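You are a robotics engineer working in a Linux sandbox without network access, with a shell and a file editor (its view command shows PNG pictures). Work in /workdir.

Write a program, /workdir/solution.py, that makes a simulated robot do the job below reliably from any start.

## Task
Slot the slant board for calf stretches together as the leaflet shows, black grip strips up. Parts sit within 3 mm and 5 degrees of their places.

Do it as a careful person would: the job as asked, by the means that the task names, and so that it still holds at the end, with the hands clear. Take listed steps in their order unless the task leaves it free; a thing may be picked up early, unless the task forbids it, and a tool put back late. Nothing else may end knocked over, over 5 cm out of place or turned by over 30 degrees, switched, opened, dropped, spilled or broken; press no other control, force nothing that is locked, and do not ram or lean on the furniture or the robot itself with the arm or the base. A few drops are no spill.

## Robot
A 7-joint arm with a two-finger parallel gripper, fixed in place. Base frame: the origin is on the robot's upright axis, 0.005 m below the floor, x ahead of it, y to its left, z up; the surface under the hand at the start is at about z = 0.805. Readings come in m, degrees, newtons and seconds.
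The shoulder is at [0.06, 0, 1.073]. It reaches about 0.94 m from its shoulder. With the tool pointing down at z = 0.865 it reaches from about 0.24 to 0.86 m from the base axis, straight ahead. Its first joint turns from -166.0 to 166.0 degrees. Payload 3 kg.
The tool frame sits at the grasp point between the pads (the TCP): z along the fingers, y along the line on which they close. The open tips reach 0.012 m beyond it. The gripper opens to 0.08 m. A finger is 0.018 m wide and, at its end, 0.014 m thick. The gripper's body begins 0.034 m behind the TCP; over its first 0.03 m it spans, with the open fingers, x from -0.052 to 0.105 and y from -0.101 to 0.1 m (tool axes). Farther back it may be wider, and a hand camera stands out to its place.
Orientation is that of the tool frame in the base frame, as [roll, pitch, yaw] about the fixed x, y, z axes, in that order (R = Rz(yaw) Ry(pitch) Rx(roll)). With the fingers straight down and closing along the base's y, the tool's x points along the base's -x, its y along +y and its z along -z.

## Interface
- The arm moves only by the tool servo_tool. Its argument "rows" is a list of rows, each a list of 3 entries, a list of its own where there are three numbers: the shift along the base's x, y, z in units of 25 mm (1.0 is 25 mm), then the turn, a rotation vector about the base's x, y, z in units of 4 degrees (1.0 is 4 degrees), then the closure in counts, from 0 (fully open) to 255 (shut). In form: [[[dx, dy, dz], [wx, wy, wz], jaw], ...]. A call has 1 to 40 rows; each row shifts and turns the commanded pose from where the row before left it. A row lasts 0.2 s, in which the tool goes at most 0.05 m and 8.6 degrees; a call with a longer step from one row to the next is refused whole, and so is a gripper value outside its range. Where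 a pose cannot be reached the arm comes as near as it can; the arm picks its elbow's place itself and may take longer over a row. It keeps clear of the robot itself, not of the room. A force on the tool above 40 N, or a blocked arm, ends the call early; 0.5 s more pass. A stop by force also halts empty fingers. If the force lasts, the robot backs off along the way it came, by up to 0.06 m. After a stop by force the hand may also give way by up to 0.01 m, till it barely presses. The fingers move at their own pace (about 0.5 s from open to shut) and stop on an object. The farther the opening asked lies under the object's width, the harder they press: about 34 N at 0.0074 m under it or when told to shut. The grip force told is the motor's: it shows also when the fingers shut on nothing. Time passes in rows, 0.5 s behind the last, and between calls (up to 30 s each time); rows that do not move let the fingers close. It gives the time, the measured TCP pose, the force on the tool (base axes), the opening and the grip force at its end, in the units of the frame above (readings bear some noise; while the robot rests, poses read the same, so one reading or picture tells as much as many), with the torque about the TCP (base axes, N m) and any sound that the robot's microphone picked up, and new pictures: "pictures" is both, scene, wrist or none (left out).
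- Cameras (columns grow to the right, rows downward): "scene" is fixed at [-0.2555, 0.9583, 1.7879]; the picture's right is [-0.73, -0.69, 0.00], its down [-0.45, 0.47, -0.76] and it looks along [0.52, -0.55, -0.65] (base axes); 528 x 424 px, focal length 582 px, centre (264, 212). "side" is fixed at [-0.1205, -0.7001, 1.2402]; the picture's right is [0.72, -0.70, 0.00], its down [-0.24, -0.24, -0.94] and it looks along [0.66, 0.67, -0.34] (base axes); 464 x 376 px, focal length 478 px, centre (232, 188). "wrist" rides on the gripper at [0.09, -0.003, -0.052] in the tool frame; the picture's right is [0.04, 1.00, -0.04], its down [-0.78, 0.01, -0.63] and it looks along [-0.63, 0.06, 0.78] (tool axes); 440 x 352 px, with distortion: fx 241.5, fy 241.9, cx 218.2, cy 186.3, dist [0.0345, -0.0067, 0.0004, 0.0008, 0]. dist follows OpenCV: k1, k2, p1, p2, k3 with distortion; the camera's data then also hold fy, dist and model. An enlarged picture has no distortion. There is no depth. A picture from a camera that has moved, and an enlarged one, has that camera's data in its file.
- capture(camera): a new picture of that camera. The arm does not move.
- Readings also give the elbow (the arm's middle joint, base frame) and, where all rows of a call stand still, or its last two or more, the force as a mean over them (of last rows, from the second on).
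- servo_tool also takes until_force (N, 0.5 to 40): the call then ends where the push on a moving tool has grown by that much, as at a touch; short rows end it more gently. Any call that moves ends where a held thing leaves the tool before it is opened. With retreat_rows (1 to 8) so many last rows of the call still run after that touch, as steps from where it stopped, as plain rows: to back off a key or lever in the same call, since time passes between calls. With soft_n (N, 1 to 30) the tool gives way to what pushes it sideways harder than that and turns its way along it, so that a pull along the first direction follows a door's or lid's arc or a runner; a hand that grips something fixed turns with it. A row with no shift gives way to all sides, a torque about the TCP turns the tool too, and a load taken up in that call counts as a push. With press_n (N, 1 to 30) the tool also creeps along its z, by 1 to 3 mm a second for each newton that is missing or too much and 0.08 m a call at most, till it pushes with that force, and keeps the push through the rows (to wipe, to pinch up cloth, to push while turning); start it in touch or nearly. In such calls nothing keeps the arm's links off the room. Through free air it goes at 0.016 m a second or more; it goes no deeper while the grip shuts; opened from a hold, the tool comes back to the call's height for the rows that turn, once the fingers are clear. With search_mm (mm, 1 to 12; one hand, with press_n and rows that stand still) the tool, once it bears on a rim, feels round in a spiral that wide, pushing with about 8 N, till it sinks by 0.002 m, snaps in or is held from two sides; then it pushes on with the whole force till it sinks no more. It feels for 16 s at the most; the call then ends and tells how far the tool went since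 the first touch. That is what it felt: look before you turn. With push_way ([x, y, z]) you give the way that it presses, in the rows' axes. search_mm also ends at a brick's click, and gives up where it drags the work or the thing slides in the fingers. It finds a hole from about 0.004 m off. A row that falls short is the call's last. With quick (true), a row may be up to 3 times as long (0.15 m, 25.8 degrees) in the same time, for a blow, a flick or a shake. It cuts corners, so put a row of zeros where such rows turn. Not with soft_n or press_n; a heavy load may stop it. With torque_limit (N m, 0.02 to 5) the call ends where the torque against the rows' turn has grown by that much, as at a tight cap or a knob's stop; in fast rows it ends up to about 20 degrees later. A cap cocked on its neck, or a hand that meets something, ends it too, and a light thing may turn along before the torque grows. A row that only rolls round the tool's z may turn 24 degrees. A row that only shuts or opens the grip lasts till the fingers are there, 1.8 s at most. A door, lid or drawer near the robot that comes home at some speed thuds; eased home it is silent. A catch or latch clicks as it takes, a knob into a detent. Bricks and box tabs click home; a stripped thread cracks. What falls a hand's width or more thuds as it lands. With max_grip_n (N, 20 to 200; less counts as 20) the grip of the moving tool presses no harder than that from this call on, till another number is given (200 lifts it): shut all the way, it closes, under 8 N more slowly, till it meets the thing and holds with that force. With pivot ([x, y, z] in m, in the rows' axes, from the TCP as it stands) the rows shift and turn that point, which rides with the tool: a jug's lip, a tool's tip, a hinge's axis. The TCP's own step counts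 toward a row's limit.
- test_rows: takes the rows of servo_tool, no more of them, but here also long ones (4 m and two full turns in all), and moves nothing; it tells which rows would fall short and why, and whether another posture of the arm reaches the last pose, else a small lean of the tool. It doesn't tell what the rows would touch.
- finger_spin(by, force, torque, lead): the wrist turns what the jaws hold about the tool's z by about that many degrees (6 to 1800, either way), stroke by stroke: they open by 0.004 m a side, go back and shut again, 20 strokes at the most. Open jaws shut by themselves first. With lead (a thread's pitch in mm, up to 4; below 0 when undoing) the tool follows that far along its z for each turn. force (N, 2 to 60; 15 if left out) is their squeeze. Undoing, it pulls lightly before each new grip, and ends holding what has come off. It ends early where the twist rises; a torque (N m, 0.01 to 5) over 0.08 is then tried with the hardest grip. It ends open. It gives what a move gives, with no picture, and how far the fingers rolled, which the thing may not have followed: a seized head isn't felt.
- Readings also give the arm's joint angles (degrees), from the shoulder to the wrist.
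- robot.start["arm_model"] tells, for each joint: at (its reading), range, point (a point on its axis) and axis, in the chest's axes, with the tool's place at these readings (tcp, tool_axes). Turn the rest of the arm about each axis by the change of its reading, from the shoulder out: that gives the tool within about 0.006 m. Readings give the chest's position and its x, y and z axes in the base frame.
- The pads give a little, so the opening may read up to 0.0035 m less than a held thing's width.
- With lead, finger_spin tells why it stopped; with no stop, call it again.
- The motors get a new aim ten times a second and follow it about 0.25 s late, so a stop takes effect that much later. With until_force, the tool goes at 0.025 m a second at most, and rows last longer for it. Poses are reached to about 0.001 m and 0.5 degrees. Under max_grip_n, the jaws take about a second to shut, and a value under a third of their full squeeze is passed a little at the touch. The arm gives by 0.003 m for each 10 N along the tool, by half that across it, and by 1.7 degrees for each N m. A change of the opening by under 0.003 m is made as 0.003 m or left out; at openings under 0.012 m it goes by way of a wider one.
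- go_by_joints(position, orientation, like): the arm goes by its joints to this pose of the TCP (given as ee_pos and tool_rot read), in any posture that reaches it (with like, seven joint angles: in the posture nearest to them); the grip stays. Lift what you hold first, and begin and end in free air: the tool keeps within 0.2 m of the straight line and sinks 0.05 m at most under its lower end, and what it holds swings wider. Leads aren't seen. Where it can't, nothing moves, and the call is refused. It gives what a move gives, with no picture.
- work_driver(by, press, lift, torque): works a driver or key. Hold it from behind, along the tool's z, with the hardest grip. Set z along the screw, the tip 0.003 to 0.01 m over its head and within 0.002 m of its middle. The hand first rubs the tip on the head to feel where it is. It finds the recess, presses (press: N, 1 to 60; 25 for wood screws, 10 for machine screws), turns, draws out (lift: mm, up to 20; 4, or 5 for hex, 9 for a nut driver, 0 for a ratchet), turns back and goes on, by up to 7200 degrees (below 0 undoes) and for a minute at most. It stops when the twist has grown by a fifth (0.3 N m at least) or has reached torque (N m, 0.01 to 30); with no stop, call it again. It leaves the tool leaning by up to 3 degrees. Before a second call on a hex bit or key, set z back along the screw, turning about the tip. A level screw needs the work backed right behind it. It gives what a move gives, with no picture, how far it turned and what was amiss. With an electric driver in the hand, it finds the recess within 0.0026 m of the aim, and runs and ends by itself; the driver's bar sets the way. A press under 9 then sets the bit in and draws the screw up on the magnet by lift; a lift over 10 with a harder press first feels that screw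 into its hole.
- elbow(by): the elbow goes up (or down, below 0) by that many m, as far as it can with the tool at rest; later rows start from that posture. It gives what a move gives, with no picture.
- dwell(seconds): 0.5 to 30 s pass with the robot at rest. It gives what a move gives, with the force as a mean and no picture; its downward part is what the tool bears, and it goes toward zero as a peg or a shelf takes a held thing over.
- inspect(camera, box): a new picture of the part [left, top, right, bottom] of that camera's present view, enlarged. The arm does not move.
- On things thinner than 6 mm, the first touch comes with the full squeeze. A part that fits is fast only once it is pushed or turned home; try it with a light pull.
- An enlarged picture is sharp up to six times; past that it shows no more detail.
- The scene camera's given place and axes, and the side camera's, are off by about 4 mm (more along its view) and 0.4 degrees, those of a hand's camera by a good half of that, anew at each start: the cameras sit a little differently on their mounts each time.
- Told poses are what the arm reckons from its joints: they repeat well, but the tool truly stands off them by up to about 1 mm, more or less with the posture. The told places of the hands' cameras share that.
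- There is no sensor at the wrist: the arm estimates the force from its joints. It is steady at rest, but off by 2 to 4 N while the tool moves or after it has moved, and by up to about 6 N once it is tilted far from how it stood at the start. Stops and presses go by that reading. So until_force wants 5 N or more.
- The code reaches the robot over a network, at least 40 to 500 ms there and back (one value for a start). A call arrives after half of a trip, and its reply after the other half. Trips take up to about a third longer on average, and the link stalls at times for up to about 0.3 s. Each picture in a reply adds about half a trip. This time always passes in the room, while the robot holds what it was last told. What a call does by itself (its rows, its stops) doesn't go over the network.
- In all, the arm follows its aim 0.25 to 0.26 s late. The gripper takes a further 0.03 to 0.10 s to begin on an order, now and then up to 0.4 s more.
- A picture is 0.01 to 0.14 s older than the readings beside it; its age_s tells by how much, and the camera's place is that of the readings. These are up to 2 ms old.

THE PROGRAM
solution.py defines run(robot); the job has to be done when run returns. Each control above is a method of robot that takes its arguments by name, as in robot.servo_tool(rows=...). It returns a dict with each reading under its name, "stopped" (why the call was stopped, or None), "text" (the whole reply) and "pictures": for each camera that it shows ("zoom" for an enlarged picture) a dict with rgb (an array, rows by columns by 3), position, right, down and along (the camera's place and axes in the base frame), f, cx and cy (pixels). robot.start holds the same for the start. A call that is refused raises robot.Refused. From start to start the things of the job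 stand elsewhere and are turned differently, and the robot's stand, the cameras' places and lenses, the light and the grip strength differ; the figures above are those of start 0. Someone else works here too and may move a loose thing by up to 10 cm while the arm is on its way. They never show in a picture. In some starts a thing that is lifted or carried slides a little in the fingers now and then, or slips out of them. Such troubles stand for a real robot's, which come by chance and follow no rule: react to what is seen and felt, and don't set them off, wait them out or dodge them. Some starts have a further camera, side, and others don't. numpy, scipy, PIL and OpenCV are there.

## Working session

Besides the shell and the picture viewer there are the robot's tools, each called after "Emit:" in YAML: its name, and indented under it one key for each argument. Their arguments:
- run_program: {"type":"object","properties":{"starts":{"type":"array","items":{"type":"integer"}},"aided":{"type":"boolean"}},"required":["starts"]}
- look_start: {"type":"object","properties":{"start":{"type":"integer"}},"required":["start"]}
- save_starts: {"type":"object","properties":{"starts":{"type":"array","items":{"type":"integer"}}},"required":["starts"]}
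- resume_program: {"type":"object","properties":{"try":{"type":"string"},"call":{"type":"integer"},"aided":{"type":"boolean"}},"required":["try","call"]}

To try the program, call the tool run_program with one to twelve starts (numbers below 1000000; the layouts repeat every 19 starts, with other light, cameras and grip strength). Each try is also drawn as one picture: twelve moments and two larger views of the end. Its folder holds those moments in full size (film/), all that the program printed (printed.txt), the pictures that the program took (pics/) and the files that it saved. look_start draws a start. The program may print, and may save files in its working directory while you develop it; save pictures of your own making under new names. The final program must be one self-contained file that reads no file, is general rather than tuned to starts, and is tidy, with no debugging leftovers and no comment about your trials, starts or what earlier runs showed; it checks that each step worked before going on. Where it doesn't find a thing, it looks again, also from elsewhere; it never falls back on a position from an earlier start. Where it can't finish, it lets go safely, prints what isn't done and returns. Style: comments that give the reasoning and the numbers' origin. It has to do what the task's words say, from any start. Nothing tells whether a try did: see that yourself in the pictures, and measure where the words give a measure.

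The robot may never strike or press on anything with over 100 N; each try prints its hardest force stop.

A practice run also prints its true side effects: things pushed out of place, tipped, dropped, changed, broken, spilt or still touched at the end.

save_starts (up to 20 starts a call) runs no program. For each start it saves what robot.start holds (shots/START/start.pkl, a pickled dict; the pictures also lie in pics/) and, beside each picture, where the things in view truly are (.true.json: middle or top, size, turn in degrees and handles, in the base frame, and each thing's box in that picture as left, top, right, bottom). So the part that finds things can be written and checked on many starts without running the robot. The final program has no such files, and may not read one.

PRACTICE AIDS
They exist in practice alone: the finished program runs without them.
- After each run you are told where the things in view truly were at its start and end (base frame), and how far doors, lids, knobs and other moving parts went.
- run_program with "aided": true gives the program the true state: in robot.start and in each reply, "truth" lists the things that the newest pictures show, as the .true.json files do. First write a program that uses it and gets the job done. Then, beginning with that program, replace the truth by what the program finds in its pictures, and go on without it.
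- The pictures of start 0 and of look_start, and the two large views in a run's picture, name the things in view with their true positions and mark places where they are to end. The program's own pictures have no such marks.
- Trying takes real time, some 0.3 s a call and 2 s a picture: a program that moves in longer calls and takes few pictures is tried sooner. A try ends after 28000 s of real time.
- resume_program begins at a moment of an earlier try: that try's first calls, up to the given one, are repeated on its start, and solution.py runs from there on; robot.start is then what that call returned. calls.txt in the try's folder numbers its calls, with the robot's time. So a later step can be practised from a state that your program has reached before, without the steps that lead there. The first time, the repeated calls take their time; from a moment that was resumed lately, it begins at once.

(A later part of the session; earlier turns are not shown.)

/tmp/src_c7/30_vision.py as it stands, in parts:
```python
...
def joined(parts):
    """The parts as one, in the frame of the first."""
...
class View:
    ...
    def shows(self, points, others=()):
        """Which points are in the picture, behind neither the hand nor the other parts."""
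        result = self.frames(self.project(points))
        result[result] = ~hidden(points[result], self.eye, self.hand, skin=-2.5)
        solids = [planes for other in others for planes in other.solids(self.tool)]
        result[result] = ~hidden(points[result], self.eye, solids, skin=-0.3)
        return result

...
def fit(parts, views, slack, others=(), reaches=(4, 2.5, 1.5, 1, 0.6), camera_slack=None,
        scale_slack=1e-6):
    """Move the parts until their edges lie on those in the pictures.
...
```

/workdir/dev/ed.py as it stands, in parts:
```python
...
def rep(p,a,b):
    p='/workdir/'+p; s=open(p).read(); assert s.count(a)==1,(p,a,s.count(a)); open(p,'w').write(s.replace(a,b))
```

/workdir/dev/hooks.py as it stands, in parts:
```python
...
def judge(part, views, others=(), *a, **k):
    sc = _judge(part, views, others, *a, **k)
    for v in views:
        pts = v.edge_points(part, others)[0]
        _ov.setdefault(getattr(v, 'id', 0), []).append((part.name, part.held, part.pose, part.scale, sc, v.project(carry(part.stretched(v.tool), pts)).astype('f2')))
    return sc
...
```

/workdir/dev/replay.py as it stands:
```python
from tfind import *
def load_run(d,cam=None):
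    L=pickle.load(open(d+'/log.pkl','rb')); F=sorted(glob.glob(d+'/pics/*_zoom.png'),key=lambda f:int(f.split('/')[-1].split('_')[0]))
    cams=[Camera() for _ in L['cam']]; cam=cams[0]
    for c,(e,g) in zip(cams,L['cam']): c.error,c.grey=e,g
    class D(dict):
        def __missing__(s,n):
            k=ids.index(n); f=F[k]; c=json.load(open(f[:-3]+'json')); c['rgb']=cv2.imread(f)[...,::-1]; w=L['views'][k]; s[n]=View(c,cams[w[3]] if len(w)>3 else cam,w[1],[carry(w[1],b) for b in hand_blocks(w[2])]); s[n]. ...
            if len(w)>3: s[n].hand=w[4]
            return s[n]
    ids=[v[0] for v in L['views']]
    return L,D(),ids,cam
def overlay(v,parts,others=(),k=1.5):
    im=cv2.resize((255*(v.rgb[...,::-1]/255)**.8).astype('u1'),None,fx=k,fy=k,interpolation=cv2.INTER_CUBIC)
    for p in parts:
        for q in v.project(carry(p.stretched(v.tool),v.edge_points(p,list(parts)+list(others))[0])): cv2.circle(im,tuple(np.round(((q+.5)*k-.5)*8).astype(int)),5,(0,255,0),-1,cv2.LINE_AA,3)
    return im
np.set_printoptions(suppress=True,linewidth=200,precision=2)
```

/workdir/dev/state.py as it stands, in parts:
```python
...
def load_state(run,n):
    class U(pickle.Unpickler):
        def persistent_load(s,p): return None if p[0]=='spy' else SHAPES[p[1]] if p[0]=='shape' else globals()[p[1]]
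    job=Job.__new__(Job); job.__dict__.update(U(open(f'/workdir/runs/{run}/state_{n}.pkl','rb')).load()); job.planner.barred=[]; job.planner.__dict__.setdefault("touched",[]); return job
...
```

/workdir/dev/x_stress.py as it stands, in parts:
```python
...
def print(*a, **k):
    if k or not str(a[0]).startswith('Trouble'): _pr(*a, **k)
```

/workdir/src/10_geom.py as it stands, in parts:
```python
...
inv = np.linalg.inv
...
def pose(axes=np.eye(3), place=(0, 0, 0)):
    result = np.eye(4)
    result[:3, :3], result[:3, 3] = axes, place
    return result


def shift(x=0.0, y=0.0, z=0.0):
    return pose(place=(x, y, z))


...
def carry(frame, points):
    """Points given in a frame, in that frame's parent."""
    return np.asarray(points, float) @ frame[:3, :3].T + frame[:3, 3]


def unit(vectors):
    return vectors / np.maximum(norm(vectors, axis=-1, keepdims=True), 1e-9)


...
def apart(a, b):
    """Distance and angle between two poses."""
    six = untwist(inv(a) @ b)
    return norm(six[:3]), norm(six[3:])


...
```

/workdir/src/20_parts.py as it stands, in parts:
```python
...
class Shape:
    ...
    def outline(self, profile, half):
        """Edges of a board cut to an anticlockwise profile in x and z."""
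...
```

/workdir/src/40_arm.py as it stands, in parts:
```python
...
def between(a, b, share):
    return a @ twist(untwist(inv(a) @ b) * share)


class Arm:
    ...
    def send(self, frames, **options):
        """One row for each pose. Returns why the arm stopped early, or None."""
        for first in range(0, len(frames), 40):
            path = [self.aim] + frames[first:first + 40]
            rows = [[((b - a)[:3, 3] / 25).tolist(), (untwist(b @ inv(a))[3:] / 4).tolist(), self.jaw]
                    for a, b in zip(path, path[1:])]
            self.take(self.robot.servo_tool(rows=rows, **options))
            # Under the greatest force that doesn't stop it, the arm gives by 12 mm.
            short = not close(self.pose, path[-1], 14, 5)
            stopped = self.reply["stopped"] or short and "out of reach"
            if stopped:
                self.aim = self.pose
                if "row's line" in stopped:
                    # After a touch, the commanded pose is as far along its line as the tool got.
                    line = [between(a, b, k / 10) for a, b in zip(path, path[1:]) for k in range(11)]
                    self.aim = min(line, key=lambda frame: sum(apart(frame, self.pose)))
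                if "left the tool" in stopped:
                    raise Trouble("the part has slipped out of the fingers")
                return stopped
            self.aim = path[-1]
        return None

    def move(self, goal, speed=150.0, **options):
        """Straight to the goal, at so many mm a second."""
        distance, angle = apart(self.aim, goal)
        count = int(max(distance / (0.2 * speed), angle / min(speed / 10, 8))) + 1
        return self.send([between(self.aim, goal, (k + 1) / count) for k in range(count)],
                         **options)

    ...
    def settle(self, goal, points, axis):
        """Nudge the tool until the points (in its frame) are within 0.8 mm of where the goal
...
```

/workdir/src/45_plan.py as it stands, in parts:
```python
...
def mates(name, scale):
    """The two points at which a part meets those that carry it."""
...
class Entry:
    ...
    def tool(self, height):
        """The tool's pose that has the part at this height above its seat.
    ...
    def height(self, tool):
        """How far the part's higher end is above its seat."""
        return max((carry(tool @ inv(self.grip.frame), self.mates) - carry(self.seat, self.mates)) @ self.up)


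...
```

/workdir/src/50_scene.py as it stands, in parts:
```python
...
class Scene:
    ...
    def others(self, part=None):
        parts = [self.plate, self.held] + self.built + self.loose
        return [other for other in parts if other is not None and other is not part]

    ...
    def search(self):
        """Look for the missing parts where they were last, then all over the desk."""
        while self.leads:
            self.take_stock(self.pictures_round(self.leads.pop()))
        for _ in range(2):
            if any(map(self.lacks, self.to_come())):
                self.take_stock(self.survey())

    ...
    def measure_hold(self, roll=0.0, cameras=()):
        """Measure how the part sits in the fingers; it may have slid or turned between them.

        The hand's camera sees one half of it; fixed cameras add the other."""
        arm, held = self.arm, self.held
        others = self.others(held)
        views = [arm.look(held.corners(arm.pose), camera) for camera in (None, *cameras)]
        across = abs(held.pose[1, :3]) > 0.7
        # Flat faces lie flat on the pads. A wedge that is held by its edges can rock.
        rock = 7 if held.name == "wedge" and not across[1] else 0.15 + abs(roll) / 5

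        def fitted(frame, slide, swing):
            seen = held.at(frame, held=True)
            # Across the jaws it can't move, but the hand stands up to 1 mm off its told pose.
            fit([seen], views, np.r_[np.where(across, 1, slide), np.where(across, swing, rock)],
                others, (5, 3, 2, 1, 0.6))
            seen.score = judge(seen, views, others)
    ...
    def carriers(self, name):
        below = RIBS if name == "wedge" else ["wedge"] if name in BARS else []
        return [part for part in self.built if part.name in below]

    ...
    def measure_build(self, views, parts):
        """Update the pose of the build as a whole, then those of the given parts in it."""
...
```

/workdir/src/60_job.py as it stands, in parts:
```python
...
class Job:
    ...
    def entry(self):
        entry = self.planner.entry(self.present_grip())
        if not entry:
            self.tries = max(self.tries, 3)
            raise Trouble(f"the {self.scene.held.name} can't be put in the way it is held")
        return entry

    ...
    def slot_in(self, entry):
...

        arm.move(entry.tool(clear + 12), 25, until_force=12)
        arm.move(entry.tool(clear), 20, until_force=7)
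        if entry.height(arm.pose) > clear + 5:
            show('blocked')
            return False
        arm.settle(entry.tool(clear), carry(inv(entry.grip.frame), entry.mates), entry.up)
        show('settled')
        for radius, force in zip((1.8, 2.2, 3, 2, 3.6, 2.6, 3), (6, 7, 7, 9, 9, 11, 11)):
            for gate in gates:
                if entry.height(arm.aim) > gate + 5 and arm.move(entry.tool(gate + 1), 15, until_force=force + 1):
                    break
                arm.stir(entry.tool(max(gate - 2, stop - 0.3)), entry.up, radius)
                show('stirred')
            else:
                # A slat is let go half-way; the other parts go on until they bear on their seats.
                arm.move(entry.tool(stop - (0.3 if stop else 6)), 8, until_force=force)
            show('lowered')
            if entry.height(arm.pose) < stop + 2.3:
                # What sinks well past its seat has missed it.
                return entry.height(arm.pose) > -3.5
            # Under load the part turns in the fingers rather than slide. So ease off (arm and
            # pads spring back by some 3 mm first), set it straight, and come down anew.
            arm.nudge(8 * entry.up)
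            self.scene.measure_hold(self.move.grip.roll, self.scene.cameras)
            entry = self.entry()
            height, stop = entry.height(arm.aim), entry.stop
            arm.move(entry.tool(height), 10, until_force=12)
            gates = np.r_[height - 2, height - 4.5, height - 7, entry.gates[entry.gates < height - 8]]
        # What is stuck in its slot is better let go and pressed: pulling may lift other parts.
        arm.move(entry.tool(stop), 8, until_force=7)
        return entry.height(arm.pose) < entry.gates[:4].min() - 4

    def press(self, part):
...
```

View /workdir/pics/a.png

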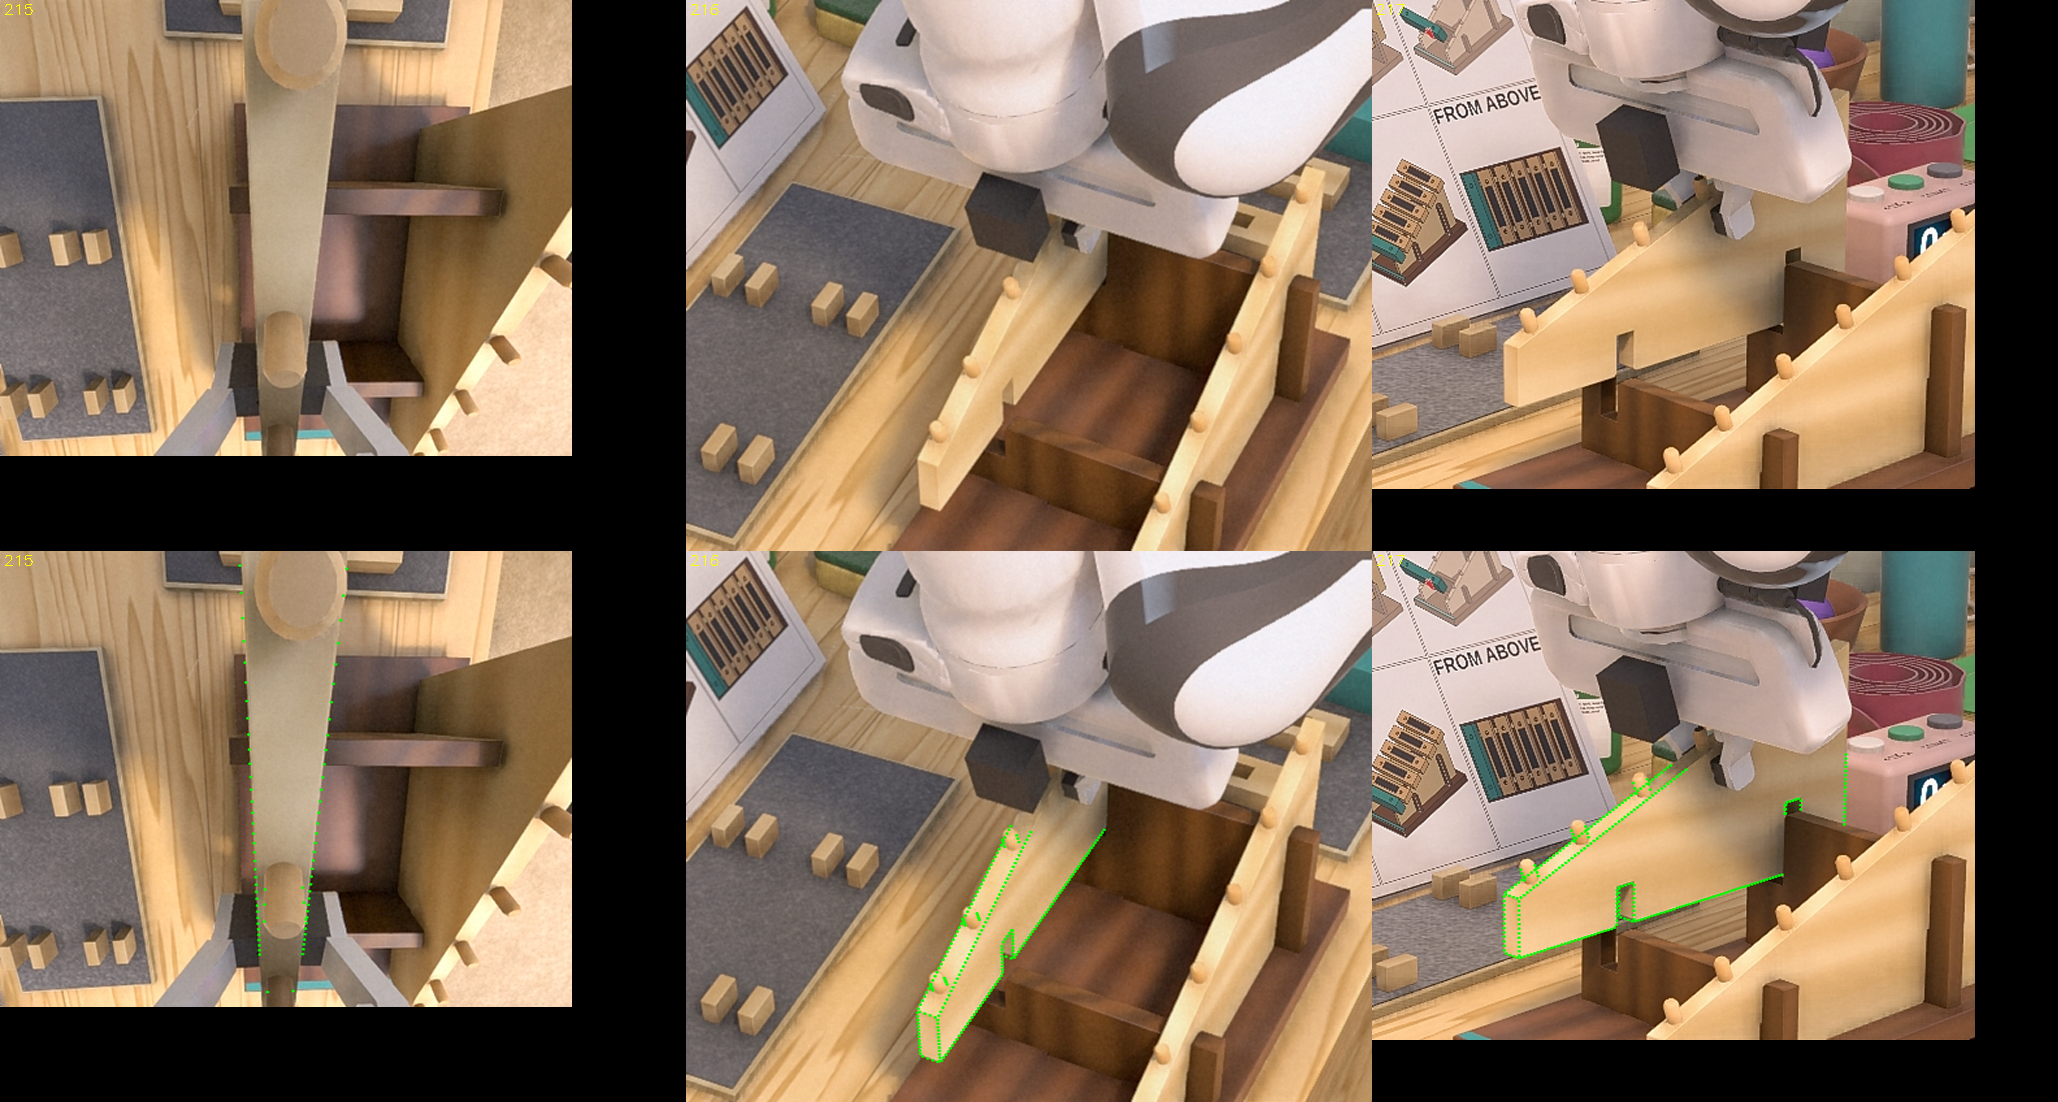

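```bash
cd /workdir && cat dev/state.py; ls dev; sed -n 1,25p dev/t34.py
```

```text
from replay import *
import io
def dbg(*a): pass
for f in ('40_arm','45_plan','50_scene','55_planner','60_job'): exec(compile(open(f'/workdir/src/{f}.py').read(),f,'exec'))
def load_state(run,n):
    class U(pickle.Unpickler):
        def persistent_load(s,p): return None if p[0]=='spy' else SHAPES[p[1]] if p[0]=='shape' else globals()[p[1]]
    job=Job.__new__(Job); job.__dict__.update(U(open(f'/workdir/runs/{run}/state_{n}.pkl','rb')).load()); job.planner.barred=[]; job.planner.__dict__.setdefault("touched",[]); return job
def raw_views(run,job,first,last):
    """views by the index of their picture files (no log needed)"""
    F=sorted(glob.glob(f'/workdir/runs/{run}/pics/*_zoom.png'),key=lambda f:int(f.split('/')[-1].split('_')[0])); V=[]
    for f in F[first:last]:
        c=json.load(open(f[:-3]+'json')); c['rgb']=cv2.imread(f)[...,::-1]; tool=camera_pose(c)@inv(job.arm.mount)
        V.append(View(c,job.arm.camera,tool,[carry(tool,b) for b in hand_blocks(80)],420)); V[-1].id=0
    return V
35_find_v2.py
50_job_v1.py
50_scene_v2.py
60_job_v2.py
chk.py
colstat.py
common.py
drop.py
ed.py
ev.sh
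geofit.py
holds.py
hooks.py
ortho0.py
replay.py
show.py
slot.py
slot2.py
src_v1
state.py
sum.sh
t10.py
t11.py
t12.py
t13.py
t14.py
t15.py
t16.py
t17.py
t18.py
t19.py
t2.py
t20.py
t21.py
t22.py
t23.py
t24.py
t25.py
t26.py
t27.py
t28.py
t29.py
t3.py
t30.py
t31.py
t32.py
t33.py
t34.py
t35.py
t36.py
t4.py
t5.py
t6.py
t7.py
t8.py
t9.py
tfind.py
tr.sh
x1.py
x_cal.py
x_drag.py
x_gate.py
x_off.py
x_one.py
x_stress.py
# plan from a saved state: t34.py RUN:N ...
from state import *
import time
np.set_printoptions(precision=0,suppress=True,linewidth=200)
for a in sys.argv[1:]:
    r,n=a.split(':'); job=load_state(r,int(n)); sc=job.scene; sc.desk.stale=False; t=time.time()
    m=next(filter(None,job.planner.choices()),None)
    print(a,m and (m.part.name,m.part.middle(),round(m.opening),job.arm.polar(m.part.pose@m.grip.frame),m.spot and (m.spot.middle(),m.spot.pose[2,:3])),round(time.time()-t))
```

```bash
cd /workdir && cat dev/replay.py; grep -h '^camera' runs/042*/trace.txt | sed -E 's/ +/ /g' | cut -c1-90
```

```text
from tfind import *
def load_run(d,cam=None):
    L=pickle.load(open(d+'/log.pkl','rb')); F=sorted(glob.glob(d+'/pics/*_zoom.png'),key=lambda f:int(f.split('/')[-1].split('_')[0]))
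    cams=[Camera() for _ in L['cam']]; cam=cams[0]
    for c,(e,g) in zip(cams,L['cam']): c.error,c.grey=e,g
    class D(dict):
        def __missing__(s,n):
            k=ids.index(n); f=F[k]; c=json.load(open(f[:-3]+'json')); c['rgb']=cv2.imread(f)[...,::-1]; w=L['views'][k]; s[n]=View(c,cams[w[3]] if len(w)>3 else cam,w[1],[carry(w[1],b) for b in hand_blocks(w[2])]); s[n].id=n
            if len(w)>3: s[n].hand=w[4]
            return s[n]
    ids=[v[0] for v in L['views']]
    return L,D(),ids,cam
def overlay(v,parts,others=(),k=1.5):
    im=cv2.resize((255*(v.rgb[...,::-1]/255)**.8).astype('u1'),None,fx=k,fy=k,interpolation=cv2.INTER_CUBIC)
    for p in parts:
        for q in v.project(carry(p.stretched(v.tool),v.edge_points(p,list(parts)+list(others))[0])): cv2.circle(im,tuple(np.round(((q+.5)*k-.5)*8).astype(int)),5,(0,255,0),-1,cv2.LINE_AA,3)
    return im
np.set_printoptions(suppress=True,linewidth=200,precision=2)
camera scene 0.94 [ 0.61 0.61 -6.82 0.02 -0.17 -0.16] 15 [0, 1, 2, 3, 4] 9
camera side 0.94 [-1.31 -2.86 1.39 -0.29 0.06 -0.2 ] 16 [0, 1, 2, 4, 8] 9
camera scene 0.95 [ 0.15 -1.36 -0.27 0.12 0.46 0.1 ] 15 [0, 1, 2, 3, 4] 12
camera side 0.95 [-2.24 -1.52 2.2 0.16 0.2 -0.01] 16 [0, 1, 2, 3, 4] 11
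camera scene 0.9 [-1.5 -1.13 -4.11 0.37 -0.44 0.02] 15 [0, 1, 2, 3, 6] 11
camera side 0.94 [-1.54 -0.32 -4.12 0.28 -0.22 -0.15] 16 [0, 1, 2, 3, 4] 14
camera scene 0.94 [-1.17 -0.25 -3.64 -0.27 -0.21 0.05] 15 [0, 1, 2, 3, 4] 13
camera side 0.82 [-0.17 -3.29 0.21 0.11 -0.1 -0.24] 16 [0, 1, 2, 3, 4] 13
camera scene 0.94 [-2.14 -1.29 2.05 -0.15 -0.44 0.22] 15 [0, 1, 2, 3, 4] 13
camera side 0.34 [ 0.18 -1.24 7.51 -1.6 1.54 -0.08] 16 [32, 34, 42, 47, 52] 6
camera scene 0.93 [-0.96 -2.16 1.5 -0.16 -0.24 -0.33] 15 [0, 1, 2, 3, 4] 10
camera side 0.94 [-0.96 -0.94 2.35 -0.02 0.13 0.09] 16 [0, 1, 2, 3, 4] 15
camera scene 0.92 [ 1.23 -1.11 6.49 -0.4 -0.45 0.11] 15 [0, 1, 3, 4, 5] 12
camera side 0.91 [-0.2 -1.62 -0.73 0.01 -0.33 -0.03] 16 [0, 1, 2, 4, 6] 8
camera scene 0.94 [-1.02 -0.16 -4.11 -0.08 -0.07 0.2 ] 15 [0, 1, 3, 4, 5] 11
camera side 0.96 [-1.73 -1.01 -3.79 0.01 -0.1 0.11] 16 [0, 1, 2, 3, 6] 11
camera scene 0.96 [ -0.65 -0.35 -11.05 0.43 0.05 0.1 ] 15 [0, 1, 3, 5, 6] 9
camera side 0.94 [-2.11 -0.66 -1.37 0.15 0.24 -0.21] 16 [0, 1, 2, 3, 4] 14
camera scene 0.93 [-0.2 -1.62 11.88 0.14 -0.04 0.06] 15 [0, 2, 3, 4, 5] 10
camera side 0.9 [-3.07 1.03 -0.88 -0.01 0.21 -0.13] 16 [0, 1, 2, 4, 5] 9
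```

```bash
cd /workdir/dev && cat > t37.py <<'EOF'
# compares ways to measure the hold just before insertion
from state import *
import re
want=sys.argv[2]; out=[]
for d in sorted(glob.glob('/workdir/runs/'+sys.argv[1])):
    run=d.split('/')[-1]; L,V,ids,cam=load_run(d); txt=open(d+'/trace.txt').read(); done=set()
    for blk in txt.split('===== ')[1:]:
        m=re.match(r'(.*) (\d+) held (\d+)',blk)
        if not m or not re.match(want,m[1]+m[2]) or 'settled' not in blk or m[2] in done: continue
        done.add(m[2]); pre=blk[:blk.index('settled')]
        hs=[eval(x) for x in re.findall(r'^hold .* (\[[\d, ]+\])$',pre,re.M)]; bs=eval(re.search(r'^build .* (\[[\d, ]+\])$',pre,re.M)[1])
        if len(hs)!=2 or len(hs[1])<2: continue
        job=load_state(run,int(m[3])); sc=job.scene; arm=job.arm
        cams=[arm.camera]+sc.cameras
        for i,c in zip(hs[1],cams): V[i].camera=c
        def hold(I):
            it=iter(I); arm.look=lambda *a:V[next(it)]; arm.pose=V[I[0]].tool; keep=sc.cameras; sc.cameras=[]
            sc.measure_hold(job.move.grip.roll,keep[:len(I)-1]); sc.cameras=keep
        hold(hs[0]); sc.measure_build([V[i] for i in bs],sc.carriers(sc.held.name)); h0=sc.held.pose
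        pts=mates(sc.held.name,sc.scale); 
        if sc.held.name=='wedge': pts[:,2]=0
        P=inv(sc.plate.pose)@V[hs[1][0]].tool; res=[]
        for mode in 'ABC':
            sc.held.pose=h0
            if mode=='C':
                whole=joined([sc.plate]+sc.built); others=sc.loose+[sc.held]; js=[]
                for i in hs[1][1:]:
                    fit([whole],[V[i]],1e-4,others,(4,2.5,1.5,1),camera_slack=[2,2,5,0.1,0.1,0.2]); js.append(judge(whole,[V[i]],others))
            hold(hs[1][:1] if mode=='A' else hs[1]); res.append((carry(P@sc.held.pose,pts)-carry(P@h0,pts))[1])
            if mode!='A': res[-1]=np.r_[res[-1],judge(sc.held,[V[i] for i in hs[1]],sc.others(sc.held))]
        out.append(np.concatenate(res))
        print(run[9:],m[1][:5],m[2],*[f'{k}{np.round(r,2)}' for k,r in zip('ABC',res)],np.round(js,2))
print('mean',np.mean(out,0)); print('std',np.std(out,0))
EOF
python3 t37.py '042*' wedge | sed -E 's/ +/ /g'
```

```text
130 wedge 2 A[ 0.01 -0.2 0.15] B[-0.69 -0.45 -0.93 0.93] C[-0.92 -0.25 -0.74 0.93] [0.79 0.85]
130 wedge 3 A[ 0.12 0.08 -0.34] B[-1.03 0.04 -1.04 0.87] C[-0.77 0.09 -1.23 0.87] [0.83 0.7 ]
131 wedge 2 A[-0.04 -0.18 0.28] B[-1.24 -0.1 0.32 0.77] C[-0.63 -0.18 -0.13 0.88] [0.91 0.9 ]
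131 wedge 3 A[ 0.02 0.03 -0.02] B[-1.36 0.17 -0.91 0.78] C[-0.29 0.47 -0.8 0.84] [0.86 0.85]
132 wedge 2 A[ 0.04 -0.41 0.19] B[-1.81 -1.11 0.84 0.83] C[-0.23 -0.58 0.52 0.92] [0.87 0.9 ]
132 wedge 3 A[ 0.03 -0.21 -0.01] B[-2. -0.6 0.3 0.85] C[-1.1 -0.12 -0.55 0.89] [0.91 0.88]
133 wedge 2 A[-0.01 0.14 0.22] B[ 0.01 -0.04 0.01 0.91] C[-0.75 0.05 0.04 0.93] [0.84 0.83]
133 wedge 3 A[ 0.08 0.08 -0.2 ] B[-0.55 -0.04 -0.88 0.93] C[-0.52 0.3 -0.48 0.95] [0.9 0.8]
134 wedge 2 A[-0.01 0.2 0.12] B[-0.04 0.08 0.05 0.8 ] C[ 0.51 -0.01 -0.23 0.8 ] [0.75]
134 wedge 3 A[ 0.09 0.18 -0.16] B[0.39 0.21 0.37 0.89] C[ 0.88 0.1 -0.49 0.9 ] [0.84]
135 wedge 2 A[ 0.04 -0.12 0.26] B[-0.09 0.34 -0.04 0.84] C[0.32 0.22 0.44 0.87] [0.82 0.81]
135 wedge 3 A[ 0.01 -0.11 0.08] B[-0.53 0.48 0.23 0.81] C[-0.12 0.73 -0.75 0.81] [0.8 0.87]
136 wedge 2 A[ 0.09 -0.38 0.16] B[ 0.01 -0.52 -0.23 0.91] C[-0.44 -0.78 -0.61 0.91] [0.79 0.91]
136 wedge 3 A[ 0.11 0.35 -0.1 ] B[ 0.05 0.03 -0.52 0.93] C[ 0.27 -0.05 -1.09 0.93] [0.89 0.83]
137 wedge 2 A[ 0.12 0.01 -0.23] B[ 0.26 0.18 -1.01 0.88] C[-0.01 0.01 -1.47 0.89] [0.89 0.83]
137 wedge 3 A[ 0.09 -0.1 -0.04] B[ 0.16 0.05 -0.67 0.89] C[ 0.41 -0.12 -0.62 0.89] [0.86 0.82]
138 wedge 2 A[0. 0.3 0.28] B[-1.42 0.27 0.13 0.89] C[-0.27 0.26 -0.31 0.9 ] [0.86 0.84]
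138 wedge 3 A[-0.28 -0.14 1.77] B[-1.16 -0.11 1.23 0.84] C[-0.23 -0.1 0.67 0.86] [0.87 0.89]
139 wedge 2 A[ 0.12 0.03 -0.17] B[-0.35 -0.02 -1.28 0.84] C[ 0.33 -0.49 -1.65 0.82] [0.85 0.88]
139 wedge 3 A[0.06 0.15 0.1 ] B[-0.01 0.18 -0.38 0.83] C[ 0.82 0.35 -0.17 0.82] [0.81 0.88]
mean [ 0.03 -0.02 0.12 -0.57 -0.05 -0.22 0.86 -0.14 -0. -0.48 0.88]
std [0.09 0.2 0.42 0.71 0.36 0.66 0.05 0.55 0.35 0.61 0.04]
```

```bash
cd /workdir/dev && cat > /tmp/e.py <<'EOF'
from ed import *
rep('src/40_arm.py','''                    line = [between(a, b, k / 10) for a, b in zip(path, path[1:]) for k in range(11)]
                    self.aim = min(line, key=lambda frame: sum(apart(frame, self.pose)))
''','''                    way = unit((path[-1] - path[0])[:3, 3])
                    nearest = min(path, key=lambda frame: sum(apart(frame, self.pose)))
                    self.aim = shift(*way * ((self.pose - nearest)[:3, 3] @ way)) @ nearest
''')
rep('src/60_job.py','''        for radius, force in zip((1.8, 2.2, 3, 2, 3.6, 2.6, 3), (6, 7, 7, 9, 9, 11, 11)):''',
'''        offsets, offset, last = itertools.cycle((-1.2, -2.4, 1.2, 0)), 0, np.inf
        for radius, force in zip((1.8, 2.2, 2.2, 2.6, 2.6, 3.5, 3.5, 3), (7, 7, 7, 8, 9, 9, 11, 11)):''')
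rep('src/60_job.py','15, until_force=force + 1):','15, until_force=force):')
rep('src/60_job.py','''            height, stop = entry.height(arm.aim), entry.stop
            arm.move(entry.tool(height), 10, until_force=12)
''','''            height, stop = entry.height(arm.aim), entry.stop
            # If it got no farther than the time before, the aim is off.
            offset, last = next(offsets) if height > last - 3 else offset, height
            entry.seat = entry.seat @ shift(offset)
            arm.move(entry.tool(height), 10, until_force=12)
            arm.settle(entry.tool(height), carry(inv(entry.grip.frame), entry.mates), entry.up)
''')
rep('src/50_scene.py','''        across = abs(held.pose[1, :3]) > 0.7
''','''        # What counts is where the part is against the build, so the fixed cameras go by that.
        for view in views[1:]:
            whole = joined([self.plate] + self.built)
            if view.shows(self.plate.outline()).mean() > 0.3:
                fit([whole], [view], 1e-4, self.loose + [held], (4, 2.5, 1.5, 1), [2, 2, 5, 0.1, 0.1, 0.2])
        across = abs(held.pose[1, :3]) > 0.7
''')
EOF
PYTHONPATH=. python3 /tmp/e.py; cd ..; grep -B14 'passed its limit' runs/035_start122/trace.txt | sed -E 's/ q \[[^]]*\]//; s/ +/ /g' | cut -c1-170 | grep -v refresh; grep -B4 'passed its limit' runs/035_start125/trace.txt | sed -E 's/ q \[[^]]*\]//; s/ +/ /g' | cut -c1-170
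```

```text
 #267 t540 8 {'until_force': 8} [318.3 636.7 818.2] F [-0.2, 1.3, -0.3] w 34.5 43.3 lag [0.2 0.8 0.6] [ 0.2 -0.1 -0.3]
 #268 t543 13 {'until_force': 6} [318.5 636.9 809.8] F [0.3, -0.5, 0.3] w 34.5 42.4 stopped in row 9: the force on the tool changed by as much as was asked; the commanded
lowered [ 0.32 -0.2 -0.32] [0.39 0.99 0.22]
 #269 t544 2 [318.1 636.1 809.5] F [0.1, 0.1, 0.3] w 45.6 0.0 lag [-0.4 -0.8 -0.3] [0. 0.1 0. ]
 #270 t546 5 [318.1 636.6 854.8] F [0.2, 0.1, 1.2] w 45.6 0.2 lag [-0.2 -0.1 0. ] [-0.6 0.3 0. ]
===== heel bar 4 270 cpu 55
 #271 t553 28 [606.4 6.5 985. ] F [-1.0, -0.4, 0.8] w 45.6 0.0 lag [ 0.4 -1.1 -0.5] [0.1 0.5 0.1]
 #273 t556 8 [557.5 106.7 985.6] F [0.3, -1.1, 1.0] w 45.6 0.1 lag [-0.6 -0.3 0.1] [-0. 0.4 0.1]
track heel bar 0.95 [-0.34 -0.12 0.4 0.29 0.11 -0.07] [272, 274]
grip heel bar [ 0. -0. 6. 0. 0. 180.] roll 0 w 25.41 41.41 303.77 [ 5.84 502.38 831.64 19.83 -0.06 -0.16 0. ] None
 #275 t560 16 [559.6 50.9 876.2] F [2.1, 1.7, 1.5] w 41.7 0.0 lag [-0. -0.3 -0.4] [ 0.1 0.2 -0.1]
track heel bar 0.81 [-0.19 0.34 -0.22 0. 0.04 0.01] [276]
 #277 t563 10 {'until_force': 9} [559.4 50.7 831. ] F [1.3, 0.9, -0.4] w 41.7 0.1 lag [-0. -0.7 -0.4] [ 0.1 0.2 -0.1]
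 #278 t564 2 [559.3 49.8 831.9] F [-0.8, 2.1, 0.7] w 25.2 43.0 stops so far: 1, the hardest at 87 N stopped in row 1: the force on the tool passed its limit at 87 N (the 
grip heel bar [ 0. -0. 6. 0. 0. 180.] roll 0 w 25.71 41.71 224.71 [ 4.87 581.14 834.93 47.4 -0.02 0.05 0. ] None
 #195 t359 15 [639.4 49.8 880. ] F [-0.3, -0.4, 0.7] w 41.5 0.2 lag [0.2 0.3 0.1] [-0. 0.2 0.3]
track heel bar 0.92 [-0.02 -0.01 -0.17 -0. 0.01 -0.01] [196]
 #197 t361 10 {'until_force': 9} [639.1 49.3 834.5] F [-0.6, -0.8, 0.3] w 41.5 0.1 lag [-0. -0.1 -0.3] [-0. 0. 0.]
 #198 t362 2 [639.2 49.2 835. ] F [-0.2, -1.8, 0.2] w 25.4 37.8 stops so far: 1, the hardest at 40 N stopped in row 2: the force on the tool passed its limit at 40 N (the
```

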